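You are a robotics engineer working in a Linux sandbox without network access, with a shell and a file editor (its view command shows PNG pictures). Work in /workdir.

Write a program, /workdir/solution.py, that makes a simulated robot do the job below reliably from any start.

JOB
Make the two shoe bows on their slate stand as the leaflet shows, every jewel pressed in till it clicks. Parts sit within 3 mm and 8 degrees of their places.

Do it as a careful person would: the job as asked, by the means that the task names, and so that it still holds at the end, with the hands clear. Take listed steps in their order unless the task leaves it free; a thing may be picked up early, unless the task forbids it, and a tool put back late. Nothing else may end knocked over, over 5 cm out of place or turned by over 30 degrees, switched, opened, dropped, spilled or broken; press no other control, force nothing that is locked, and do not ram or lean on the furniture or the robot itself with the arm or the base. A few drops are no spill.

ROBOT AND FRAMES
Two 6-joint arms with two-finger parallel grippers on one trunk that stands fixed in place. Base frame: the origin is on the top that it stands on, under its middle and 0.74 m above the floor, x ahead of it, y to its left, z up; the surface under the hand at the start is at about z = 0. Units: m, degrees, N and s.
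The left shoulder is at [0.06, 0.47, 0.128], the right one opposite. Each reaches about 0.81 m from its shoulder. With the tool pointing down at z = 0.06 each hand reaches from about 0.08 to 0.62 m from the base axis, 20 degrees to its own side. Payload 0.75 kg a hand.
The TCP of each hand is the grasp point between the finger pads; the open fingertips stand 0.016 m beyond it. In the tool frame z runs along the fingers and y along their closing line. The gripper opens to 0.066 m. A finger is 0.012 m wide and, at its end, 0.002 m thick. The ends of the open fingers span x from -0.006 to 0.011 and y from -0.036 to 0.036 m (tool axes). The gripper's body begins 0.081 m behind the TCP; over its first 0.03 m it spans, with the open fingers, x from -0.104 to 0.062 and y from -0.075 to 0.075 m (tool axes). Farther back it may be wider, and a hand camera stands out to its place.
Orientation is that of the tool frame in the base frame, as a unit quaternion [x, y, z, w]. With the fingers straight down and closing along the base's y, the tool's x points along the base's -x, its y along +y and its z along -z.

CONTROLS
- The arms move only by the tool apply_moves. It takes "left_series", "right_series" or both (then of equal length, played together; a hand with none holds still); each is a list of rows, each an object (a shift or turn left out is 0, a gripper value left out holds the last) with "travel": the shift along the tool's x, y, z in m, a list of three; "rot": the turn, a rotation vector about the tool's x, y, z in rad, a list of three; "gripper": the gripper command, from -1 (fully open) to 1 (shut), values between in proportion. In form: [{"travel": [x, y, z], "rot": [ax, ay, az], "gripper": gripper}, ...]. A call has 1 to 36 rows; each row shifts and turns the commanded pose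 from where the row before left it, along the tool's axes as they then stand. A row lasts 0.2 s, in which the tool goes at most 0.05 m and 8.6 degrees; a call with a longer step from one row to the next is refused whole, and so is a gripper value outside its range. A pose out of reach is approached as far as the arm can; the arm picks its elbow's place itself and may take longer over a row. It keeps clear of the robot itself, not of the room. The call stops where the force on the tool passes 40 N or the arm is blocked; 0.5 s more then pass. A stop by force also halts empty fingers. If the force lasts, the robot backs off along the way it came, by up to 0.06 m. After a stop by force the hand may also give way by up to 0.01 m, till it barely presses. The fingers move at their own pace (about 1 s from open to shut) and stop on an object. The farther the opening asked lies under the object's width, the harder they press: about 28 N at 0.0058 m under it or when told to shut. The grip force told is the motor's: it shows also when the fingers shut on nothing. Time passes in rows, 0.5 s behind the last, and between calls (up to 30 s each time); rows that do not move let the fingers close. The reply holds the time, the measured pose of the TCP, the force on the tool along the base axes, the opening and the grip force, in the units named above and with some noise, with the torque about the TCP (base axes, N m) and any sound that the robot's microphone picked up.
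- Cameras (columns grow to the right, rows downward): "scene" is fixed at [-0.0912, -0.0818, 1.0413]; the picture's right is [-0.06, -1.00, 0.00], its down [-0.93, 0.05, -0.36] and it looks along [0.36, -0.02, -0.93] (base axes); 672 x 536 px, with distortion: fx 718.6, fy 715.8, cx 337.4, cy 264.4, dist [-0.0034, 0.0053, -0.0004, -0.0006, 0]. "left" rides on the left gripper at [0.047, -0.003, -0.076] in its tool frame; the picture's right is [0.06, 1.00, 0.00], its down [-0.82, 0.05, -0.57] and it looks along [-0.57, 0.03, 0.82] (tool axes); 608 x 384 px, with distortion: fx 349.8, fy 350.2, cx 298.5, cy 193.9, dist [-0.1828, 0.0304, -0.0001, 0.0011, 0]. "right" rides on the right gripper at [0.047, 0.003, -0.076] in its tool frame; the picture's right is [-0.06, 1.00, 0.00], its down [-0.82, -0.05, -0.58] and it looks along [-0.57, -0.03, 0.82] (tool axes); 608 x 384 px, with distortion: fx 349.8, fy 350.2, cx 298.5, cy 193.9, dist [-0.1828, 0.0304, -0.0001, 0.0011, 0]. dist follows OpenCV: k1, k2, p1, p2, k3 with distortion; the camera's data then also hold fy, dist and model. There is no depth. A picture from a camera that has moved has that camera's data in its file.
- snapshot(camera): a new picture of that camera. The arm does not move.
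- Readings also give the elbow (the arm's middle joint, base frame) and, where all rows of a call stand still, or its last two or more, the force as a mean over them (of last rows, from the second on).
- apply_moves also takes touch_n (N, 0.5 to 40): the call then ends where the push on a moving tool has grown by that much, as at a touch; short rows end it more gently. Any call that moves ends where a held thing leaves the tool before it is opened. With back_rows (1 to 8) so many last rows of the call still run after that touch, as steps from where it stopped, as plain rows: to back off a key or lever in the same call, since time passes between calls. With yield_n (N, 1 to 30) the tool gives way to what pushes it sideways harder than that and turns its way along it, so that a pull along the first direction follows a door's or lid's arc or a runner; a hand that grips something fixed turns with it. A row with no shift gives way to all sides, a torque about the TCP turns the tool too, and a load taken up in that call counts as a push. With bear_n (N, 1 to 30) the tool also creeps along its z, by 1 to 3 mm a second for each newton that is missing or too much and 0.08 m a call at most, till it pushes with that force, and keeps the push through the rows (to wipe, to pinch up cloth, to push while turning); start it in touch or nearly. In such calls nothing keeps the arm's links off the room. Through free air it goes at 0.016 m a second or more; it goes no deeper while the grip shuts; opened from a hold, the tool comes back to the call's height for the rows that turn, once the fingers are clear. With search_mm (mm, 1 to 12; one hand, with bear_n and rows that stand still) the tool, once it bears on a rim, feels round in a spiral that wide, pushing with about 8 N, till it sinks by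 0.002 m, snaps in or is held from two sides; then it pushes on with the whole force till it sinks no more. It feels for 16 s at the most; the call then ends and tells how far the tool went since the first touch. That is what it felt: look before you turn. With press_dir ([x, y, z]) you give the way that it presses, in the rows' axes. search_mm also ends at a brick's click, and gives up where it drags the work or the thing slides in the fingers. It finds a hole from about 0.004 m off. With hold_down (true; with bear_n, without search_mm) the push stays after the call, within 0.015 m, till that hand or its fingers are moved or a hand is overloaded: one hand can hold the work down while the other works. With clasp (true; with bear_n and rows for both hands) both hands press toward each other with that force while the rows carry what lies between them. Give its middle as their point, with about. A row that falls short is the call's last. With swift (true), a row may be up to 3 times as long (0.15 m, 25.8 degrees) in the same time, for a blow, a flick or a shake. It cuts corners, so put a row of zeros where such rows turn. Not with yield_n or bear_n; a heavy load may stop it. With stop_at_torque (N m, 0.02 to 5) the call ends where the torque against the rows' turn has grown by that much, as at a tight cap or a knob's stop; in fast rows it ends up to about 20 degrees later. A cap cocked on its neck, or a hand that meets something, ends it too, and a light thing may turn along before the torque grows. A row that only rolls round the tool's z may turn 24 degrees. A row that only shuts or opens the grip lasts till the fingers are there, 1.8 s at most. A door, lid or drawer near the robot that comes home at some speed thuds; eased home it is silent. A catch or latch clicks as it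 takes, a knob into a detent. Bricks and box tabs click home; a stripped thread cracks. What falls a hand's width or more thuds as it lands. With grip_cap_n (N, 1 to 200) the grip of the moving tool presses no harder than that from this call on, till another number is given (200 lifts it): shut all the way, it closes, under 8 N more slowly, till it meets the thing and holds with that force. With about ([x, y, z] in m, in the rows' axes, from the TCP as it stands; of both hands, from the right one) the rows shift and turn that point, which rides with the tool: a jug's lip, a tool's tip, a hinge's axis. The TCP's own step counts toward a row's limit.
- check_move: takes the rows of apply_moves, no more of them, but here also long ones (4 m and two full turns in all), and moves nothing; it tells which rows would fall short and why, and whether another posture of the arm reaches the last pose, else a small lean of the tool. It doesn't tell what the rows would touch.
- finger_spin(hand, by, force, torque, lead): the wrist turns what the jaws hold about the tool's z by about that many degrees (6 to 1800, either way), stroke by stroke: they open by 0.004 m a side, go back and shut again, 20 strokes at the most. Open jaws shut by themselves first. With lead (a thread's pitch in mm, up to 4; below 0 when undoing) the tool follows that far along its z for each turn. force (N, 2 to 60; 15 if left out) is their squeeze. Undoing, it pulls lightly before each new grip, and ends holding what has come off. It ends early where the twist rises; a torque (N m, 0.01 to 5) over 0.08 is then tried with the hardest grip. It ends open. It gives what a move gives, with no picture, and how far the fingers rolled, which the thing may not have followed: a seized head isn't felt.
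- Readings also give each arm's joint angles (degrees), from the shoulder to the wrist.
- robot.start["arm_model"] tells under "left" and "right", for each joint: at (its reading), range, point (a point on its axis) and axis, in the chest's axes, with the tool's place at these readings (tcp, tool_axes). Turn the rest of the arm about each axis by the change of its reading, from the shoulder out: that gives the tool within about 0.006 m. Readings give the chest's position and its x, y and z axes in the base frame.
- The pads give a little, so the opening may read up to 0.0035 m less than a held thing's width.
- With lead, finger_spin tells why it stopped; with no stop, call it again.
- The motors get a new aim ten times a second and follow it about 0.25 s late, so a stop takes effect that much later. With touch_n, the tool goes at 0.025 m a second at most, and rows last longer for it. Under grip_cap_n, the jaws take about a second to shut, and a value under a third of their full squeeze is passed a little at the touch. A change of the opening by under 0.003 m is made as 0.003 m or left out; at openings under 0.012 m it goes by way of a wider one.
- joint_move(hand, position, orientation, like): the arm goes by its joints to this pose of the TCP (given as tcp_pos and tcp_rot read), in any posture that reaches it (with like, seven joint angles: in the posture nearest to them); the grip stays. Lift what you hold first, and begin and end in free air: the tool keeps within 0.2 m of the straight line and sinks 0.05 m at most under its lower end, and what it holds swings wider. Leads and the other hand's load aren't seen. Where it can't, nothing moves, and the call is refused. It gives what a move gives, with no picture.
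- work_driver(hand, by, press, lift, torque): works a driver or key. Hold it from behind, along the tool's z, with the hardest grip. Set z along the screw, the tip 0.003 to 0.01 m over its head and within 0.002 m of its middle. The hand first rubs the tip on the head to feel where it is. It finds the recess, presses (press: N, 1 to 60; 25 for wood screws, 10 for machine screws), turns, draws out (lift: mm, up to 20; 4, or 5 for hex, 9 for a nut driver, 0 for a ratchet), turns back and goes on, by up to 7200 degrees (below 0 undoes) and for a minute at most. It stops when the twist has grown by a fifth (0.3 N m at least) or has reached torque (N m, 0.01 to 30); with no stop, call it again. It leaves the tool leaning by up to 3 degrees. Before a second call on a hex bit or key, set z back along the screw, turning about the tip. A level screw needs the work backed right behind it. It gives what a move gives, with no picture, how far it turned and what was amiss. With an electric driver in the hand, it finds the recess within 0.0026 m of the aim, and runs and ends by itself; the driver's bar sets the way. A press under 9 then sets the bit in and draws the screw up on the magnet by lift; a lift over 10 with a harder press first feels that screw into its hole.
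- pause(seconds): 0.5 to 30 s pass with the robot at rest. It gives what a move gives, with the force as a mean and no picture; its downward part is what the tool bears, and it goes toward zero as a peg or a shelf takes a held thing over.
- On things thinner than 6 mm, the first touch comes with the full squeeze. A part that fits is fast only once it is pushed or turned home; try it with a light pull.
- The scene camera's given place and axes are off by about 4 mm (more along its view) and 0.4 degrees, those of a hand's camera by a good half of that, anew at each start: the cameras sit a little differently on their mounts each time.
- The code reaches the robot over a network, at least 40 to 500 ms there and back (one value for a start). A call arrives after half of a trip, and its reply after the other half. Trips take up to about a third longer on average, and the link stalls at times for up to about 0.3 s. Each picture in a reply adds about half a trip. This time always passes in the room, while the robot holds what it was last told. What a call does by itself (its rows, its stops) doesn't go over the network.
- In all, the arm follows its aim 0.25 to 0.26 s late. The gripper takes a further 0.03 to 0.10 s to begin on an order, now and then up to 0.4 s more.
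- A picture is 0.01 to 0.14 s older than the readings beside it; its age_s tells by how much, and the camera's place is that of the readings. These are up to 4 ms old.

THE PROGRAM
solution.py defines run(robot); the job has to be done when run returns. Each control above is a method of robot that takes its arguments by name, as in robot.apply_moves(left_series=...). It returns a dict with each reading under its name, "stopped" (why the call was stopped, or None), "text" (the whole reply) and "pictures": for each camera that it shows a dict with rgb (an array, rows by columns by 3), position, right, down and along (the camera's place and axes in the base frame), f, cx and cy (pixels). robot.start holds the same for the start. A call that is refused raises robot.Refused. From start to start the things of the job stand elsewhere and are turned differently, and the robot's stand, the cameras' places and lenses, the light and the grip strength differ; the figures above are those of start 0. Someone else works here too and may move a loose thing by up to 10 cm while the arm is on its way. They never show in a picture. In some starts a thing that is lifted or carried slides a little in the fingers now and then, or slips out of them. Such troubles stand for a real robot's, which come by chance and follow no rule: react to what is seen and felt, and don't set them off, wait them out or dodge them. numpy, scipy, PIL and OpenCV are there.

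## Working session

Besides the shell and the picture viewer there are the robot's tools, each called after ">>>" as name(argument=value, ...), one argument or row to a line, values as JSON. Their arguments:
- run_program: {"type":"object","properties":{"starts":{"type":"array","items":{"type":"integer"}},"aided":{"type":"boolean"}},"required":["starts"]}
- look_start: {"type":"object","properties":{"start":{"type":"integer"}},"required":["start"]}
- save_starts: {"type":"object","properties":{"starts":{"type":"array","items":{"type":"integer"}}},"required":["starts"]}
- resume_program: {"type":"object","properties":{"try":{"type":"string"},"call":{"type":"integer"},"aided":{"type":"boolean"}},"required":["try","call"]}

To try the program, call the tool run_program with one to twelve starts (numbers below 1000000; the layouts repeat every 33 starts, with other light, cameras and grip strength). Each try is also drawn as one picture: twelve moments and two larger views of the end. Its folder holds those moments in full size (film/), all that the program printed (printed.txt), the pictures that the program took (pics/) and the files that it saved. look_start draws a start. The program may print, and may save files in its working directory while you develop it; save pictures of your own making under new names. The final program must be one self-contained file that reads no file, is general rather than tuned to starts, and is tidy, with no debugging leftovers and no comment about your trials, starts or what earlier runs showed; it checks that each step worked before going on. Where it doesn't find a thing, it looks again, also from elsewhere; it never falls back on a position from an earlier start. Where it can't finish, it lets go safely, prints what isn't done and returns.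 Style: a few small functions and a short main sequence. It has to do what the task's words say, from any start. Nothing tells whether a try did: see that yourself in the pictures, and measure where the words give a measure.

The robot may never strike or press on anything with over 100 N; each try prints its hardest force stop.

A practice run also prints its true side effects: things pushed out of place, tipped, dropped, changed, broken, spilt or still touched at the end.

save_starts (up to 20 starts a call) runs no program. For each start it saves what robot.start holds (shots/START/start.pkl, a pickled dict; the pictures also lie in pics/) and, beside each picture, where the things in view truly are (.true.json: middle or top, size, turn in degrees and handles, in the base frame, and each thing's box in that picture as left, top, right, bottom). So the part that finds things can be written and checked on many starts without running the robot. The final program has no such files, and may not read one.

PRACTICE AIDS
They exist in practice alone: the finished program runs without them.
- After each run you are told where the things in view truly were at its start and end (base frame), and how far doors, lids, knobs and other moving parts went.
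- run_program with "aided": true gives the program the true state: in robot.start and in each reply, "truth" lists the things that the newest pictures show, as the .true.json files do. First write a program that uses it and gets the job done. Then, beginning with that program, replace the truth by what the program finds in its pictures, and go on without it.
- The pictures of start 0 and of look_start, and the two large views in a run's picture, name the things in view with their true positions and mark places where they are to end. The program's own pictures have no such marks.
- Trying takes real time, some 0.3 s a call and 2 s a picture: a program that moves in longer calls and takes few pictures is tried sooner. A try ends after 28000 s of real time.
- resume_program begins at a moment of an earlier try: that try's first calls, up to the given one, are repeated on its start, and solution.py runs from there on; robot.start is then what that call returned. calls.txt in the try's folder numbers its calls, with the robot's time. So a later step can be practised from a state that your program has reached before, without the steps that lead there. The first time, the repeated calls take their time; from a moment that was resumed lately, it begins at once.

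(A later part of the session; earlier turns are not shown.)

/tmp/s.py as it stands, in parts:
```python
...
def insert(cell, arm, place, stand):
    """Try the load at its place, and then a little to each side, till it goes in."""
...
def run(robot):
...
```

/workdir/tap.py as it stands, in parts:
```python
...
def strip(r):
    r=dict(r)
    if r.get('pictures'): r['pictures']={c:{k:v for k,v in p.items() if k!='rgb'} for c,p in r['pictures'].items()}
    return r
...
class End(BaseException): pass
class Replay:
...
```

```bash
cd /workdir; cp -r src /tmp/src_024; awk 'length>100 {print FILENAME":"FNR": "$0}' src/*.py | sed 's/src\///'
```

```text
b_view.py:58:         across *= np.sign(((self.project(points + outward * 1e-4) - pixels) * across).sum(1))[:, None]
b_view.py:61:         rgb, free = self.sample(lines[:, None] + np.arange(-2, 3)[:, None, None] * ahead[:, None, None])
b_view.py:69:         fine = np.clip(0.25 * (before - after) / np.minimum(before - 2 * peak + after, -1e-9), -0.5, 0.5)
b_view.py:119:                 yield view, shown.sum(), points[found], pixels[found], across[found], hasattr(tone, "bleeds")
b_view.py:141:     return 0.35 * np.cumsum(np.gradient(dark, axis=1) / (maximum_filter(-dark, (1, 13)) + 0.01), axis=1)
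c_stage.py:47:     score, row, column, yaw = best_stamp(np.maximum(dark, -1) * free, SLATE[:, :2] / MM, 4 * MM, (0, 4),
d_arm.py:125:         return excess @ excess + sum(15 for pose in self.shunned if length((pose - tips)[:3, 3]) < 0.07
e_motion.py:6:     PLAY = np.array([0.25, 1.0, 0.9, 0.4, 0.6, 0.45])  # degrees that a joint loses when it turns back
e_motion.py:11:         self.snaps, self.pops = 0, []  # how many jewels were heard going home, and where coming loose
e_motion.py:18:         self.width, self.force = reading[self.side + "_width"], np.array(reading[self.side + "_ft_force"])
e_motion.py:36:                 rows.append({"travel": step[:3].round(4).tolist(), "rot": step[3:].round(3).tolist()})
e_motion.py:50:             if "out of reach" in reading["text"] or length(lag[:3]) > give or length(lag[3:]) > 8 * DEG:
e_motion.py:95:         levers = np.array([spot(start + turns) - spot(start - turns) for turns in np.eye(6)]) / (2 * DEG)
e_motion.py:107:         turns = self.link.angles(self.link.nearest(raised(self.read, height))) - self.link.angles(self.read)
e_motion.py:119:         count = max(1, math.ceil(length(step[:3]) / stride), math.ceil(length(step[3:]) / (8 * DEG)))
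e_motion.py:154:         descent = [angles + self.lead + slack * part for part in (1, 1, 0.75, 0.5, 0.25, 0.08, 0, 0)]
e_motion.py:163:             if length(miss[:2]) < within * (1 + tries / 4) and abs(miss[2]) < 2 * MM and length(miss[3:]) < DEG:
e_motion.py:165:             self.swoop(goal, self.rise(np.clip(miss[2] + 24 * MM, 6 * MM, 30 * MM)), gain=1 if length(miss[:3]) > 3 * MM else 0.6)
f_kinds.py:9:         return (near * np.clip((s * v / (v + 0.04) - strength) / 0.3 + 0.5, 0, 1)).reshape(rgb.shape[:-1])
f_kinds.py:47:         points = rim[0] + (eye - rim[0]) * (RING_TOP * MM - rim[0][:, 2:]) / (eye[2] - rim[0][:, 2:])
f_kinds.py:60:         self.grips = grips + [Grip((0, 0, 8), 0, 16, [0], roll, makeshift=True) for roll in (90, -90)]
f_kinds.py:62:         self.cloud = np.vstack([filled(girdle, (0, 5, 10)), filled(shoulder, [13.3]), filled(table, [16])])
f_kinds.py:65:         rings = np.array([flat(girdle * 0, 0), flat(girdle - fillet * unit(girdle)), flat(girdle, fillet),
f_kinds.py:66:                           flat(girdle, 10), flat(shoulder, 13.3), flat(table, 16), flat(table * 0, 16)])
f_kinds.py:97: BOW_RINGS = [(side * x, radius) for side in (1, -1) for x, radius in ((INNER_RING, 7.3), (OUTER_RING, 9.8))]
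f_kinds.py:105: KNOT = Jewel("knot jewel", 2, colour(320, 28, 0.28), oblong(11, 14), oblong(8.8, 11.8), oblong(5.8, 8.8),
f_kinds.py:117:         self.post = np.zeros(3)  # of a bow on its post: how far off its hole's middle the post stands
g_jewels.py:4:     """A cut-out of a view round a spot, as maps of its edges' directions and of a crown's colour."""
g_jewels.py:56:     scores = sum((glimpse.score(kind, pose, shifts) / len(glimpses) for glimpse in glimpses), np.zeros(len(shifts)))
g_jewels.py:70:             score, pose = max((best_shift(kind, glimpses, pose, shifts, floor) for pose in turned), key=first)
g_jewels.py:93:     return max((polish(kind, fine, pose, axes, tipped, min(floors)) for _, pose in found), key=first)
h_ground.py:26:         for spots, radius, top in (shoulders, 0.102, 0.02), (shoulders, 0.08, 0.2), ([arms[0].foot[:3, 3]], 0.075, 1):
h_ground.py:60:         return min(self.above(fingers, margin), self.above(carry(tips, PALM), max(margin, 4)) - 4 * MM)
i_find.py:4:     """The views laid flat this far over the stage and blended, without the leaflet and the robot."""
i_find.py:9:         x, y = np.meshgrid(np.arange(-0.28, 0.34, self.CELL), np.arange(-0.52, 0.52, self.CELL), indexing="ij")
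i_find.py:45:     return np.minimum(length(np.dstack([band / 90 - median_filter(band, (1, 31)) / 90 for band in bands])), 0.3)
i_find.py:52:         return view.sample(view.project(spot + flat(circle(8, 8))))[1].mean() ** 2 * ray[2] / (ray @ ray)
i_find.py:71:         fits.append(Fit(kind.outline, views, pose, trust(5, 6), (9, 6, 4, 3), carry(pose, kind.middle)))
i_find.py:110:         dark = np.clip((0.6 - rgb.max(-1)) / 0.15, 0, 1) * np.clip((0.2 - np.ptp(rgb, axis=-1)) / 0.1, 0, 1)
i_find.py:112:                         [1 - KNOT.tone(rgb), RED.tone(rgb) + BLUE.tone(rgb), TAIL.tone(rgb) + dark, dark], 1)
j_cell.py:23:                 if isinstance(kind, sort) and sum(part.kind is kind for part in self.parts) < kind.count]
j_cell.py:71:         for swing, lean, scale in sorted(choices, key=lambda c: abs(c[0]) / 2 + abs(c[1] - pitch) + 50 * abs(c[2] - 1)):
j_cell.py:82:             yield from self.look(arm, (x, y * arm.sign, 0.02), distance, (yaw + swing) * arm.sign, pitch)
j_cell.py:113:         """Views of the whole table by both arms and, after trouble, of its fringe and of that spot."""
j_cell.py:129:         return [view for yaw, pitch in CLOSE_UPS for view in self.look(arm, spot, distance, yaw * arm.sign, pitch)]
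j_cell.py:153:                 while kind in self.missing() and (part := find_plate(kind, plan, self.parts, self.ground())):
j_cell.py:159:                     self.parts.append(part) if score > 0.8 and spot[2] < 0.025 else suspects.append(spot)
j_cell.py:169:             part.gap(spot) > 5 * MM for part in self.parts if isinstance(part.kind, Jewel) or not part.place)
j_cell.py:172:         """What may be missing jewels near the spots: plain cases at once, then the rest, best first."""
j_cell.py:187:                 score, part = self.jewel_near(self.missing(Jewel), self.close_ups(seen.middle), seen.middle, True)
k_plan.py:25:             poses = (pose @ turn(Z, spin) @ grip_pose(kind, grip, pitch, depth) for depth in range(len(DEPTHS)))
k_plan.py:32:                 if all(ground.room(tips, width, style.margin) > style.clearance for width in widths):
k_plan.py:34:                     cost = (strains[:, None] + (2 * lean / style.lean) ** 2 + (tips[2, 1] / 0.15) ** 2
k_plan.py:64:         row = np.array([(x, arms[0].foot[1, 3] + y, 0) for y in sorted(np.arange(-0.3, 0.31, 0.02), key=abs)])
k_plan.py:88:     for layer, (lean, slack) in enumerate([(0, 20), (90, 10), (180, 10)] if jewel else [(0, 0), (0, 0)], 1):
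k_plan.py:107:         if start.cost.min() < math.inf and (end := cheapest_end(arms, kind, start, final, ground, style)):
k_plan.py:111:     entry = arm, grip, pitch, depth = np.unravel_index((start.cost + end.leave).argmin(), start.cost.shape)
l_work.py:8:     """Bring a plate's pose up to date with a view, and say whether it showed where it was thought."""
l_work.py:49:         shown = follow_plate(part, view, trust((3, 0.7, 1.5), (1, 5, 2), view.tips), view.tips[:3, 3])
l_work.py:112:     poses = [hand(*spot, heading(cell.slate[:, 0]) + yaw, pitch) for yaw in (90, -90) for pitch in (0, 10, -10, 20, -20)]
l_work.py:113:     arm, tips = min(product(cell.arms, poses), key=lambda way: way[0].strain(way[1]) + (5 * way[1][2, 0]) ** 2)
l_work.py:136:     approach(cell, arm, raised(tips, np.clip(0.012 - cell.ground().room(tips, Arm.OPEN, 3), 0.025, 0.05)), Arm.OPEN)
l_work.py:162:         score, found = find_jewel([part.kind], [cell.bare(view, spot) for view in cell.close_ups(spot)],
l_work.py:259:     stand = shift(z=place.entry + 4 * MM) @ turn(Z, heading((inverse(cell.goal(place)) @ move.end)[:, 0]))
m_job.py:18:         raise Trouble(f"a {next(place for place in step if not cell.part_at(place)).kind.name} is not to be seen")
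m_job.py:47:     for spot, yaw in product(clear_spots(cell.arms, part.kind, cell.ground(without=part)), (0, 45, -45, 90, -90)):
m_job.py:79:         if follow_slate(cell, view, bow.place.spot) and follow_bow(cell, bow, view, bow.kind.middle):
m_job.py:86:     outer = [part.place for part in cell.parts if part.kind is YELLOW and part.place.carrier is bow.place]
m_job.py:91:     tips[:3, 3] = carry(bow.pose @ turn(Z, -angle - math.copysign(0.6, angle)), place.offset + 8 * MM * Z)
```

```bash
cd /workdir; cat > t_same.py <<'E'
"""t_same.py file dir...: does this program send the very commands of these runs?"""
import os,sys,importlib.util,io,contextlib
sys.path.insert(0,'/workdir')
from tap import *
spec=importlib.util.spec_from_file_location('sol',sys.argv[1]);sol=importlib.util.module_from_spec(spec);spec.loader.exec_module(sol)
def flatv(x):
    if isinstance(x,dict): return [v for k in sorted(x) for v in flatv(x[k])]
    if isinstance(x,(list,tuple)): return [v for y in x for v in flatv(y)]
    return [] if isinstance(x,str) else [x]
class R(Replay):
    def __getattr__(s,name):
        f=Replay.__getattr__(s,name)
        def call(**kw):
            if s.n<len(s.L):
                a,b=flatv(kw),flatv(s.L[s.n][1])
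                if len(a)!=len(b) or (a and np.abs(np.subtract(a,b)).max()>2.1e-3): raise End(f'call {s.n} differs: {name} {len(a)} {len(b)}')
            return f(**kw)
        return call
for d in sys.argv[2:]:
    r=R(d);o=io.StringIO()
    try:
        with contextlib.redirect_stdout(o): sol.run(r)
        print(d,'same',r.n,len(r.L),'|',o.getvalue().strip().split('\n')[-1][:50],flush=True)
    except End as e: print(d,e,'of',len(r.L),flush=True)
E
time python3 t_same.py /tmp/s.py runs/024_start65 & python3 t_same.py /tmp/s.py runs/024_start64; wait
```

```text
runs/024_start65 same 448 448 | Both bows stand on the slate, and every jewel has 
runs/024_start64 same 560 560 | Both bows stand on the slate, and every jewel has 
real	0m47.342s
user	0m45.129s
sys	0m0.292s
```

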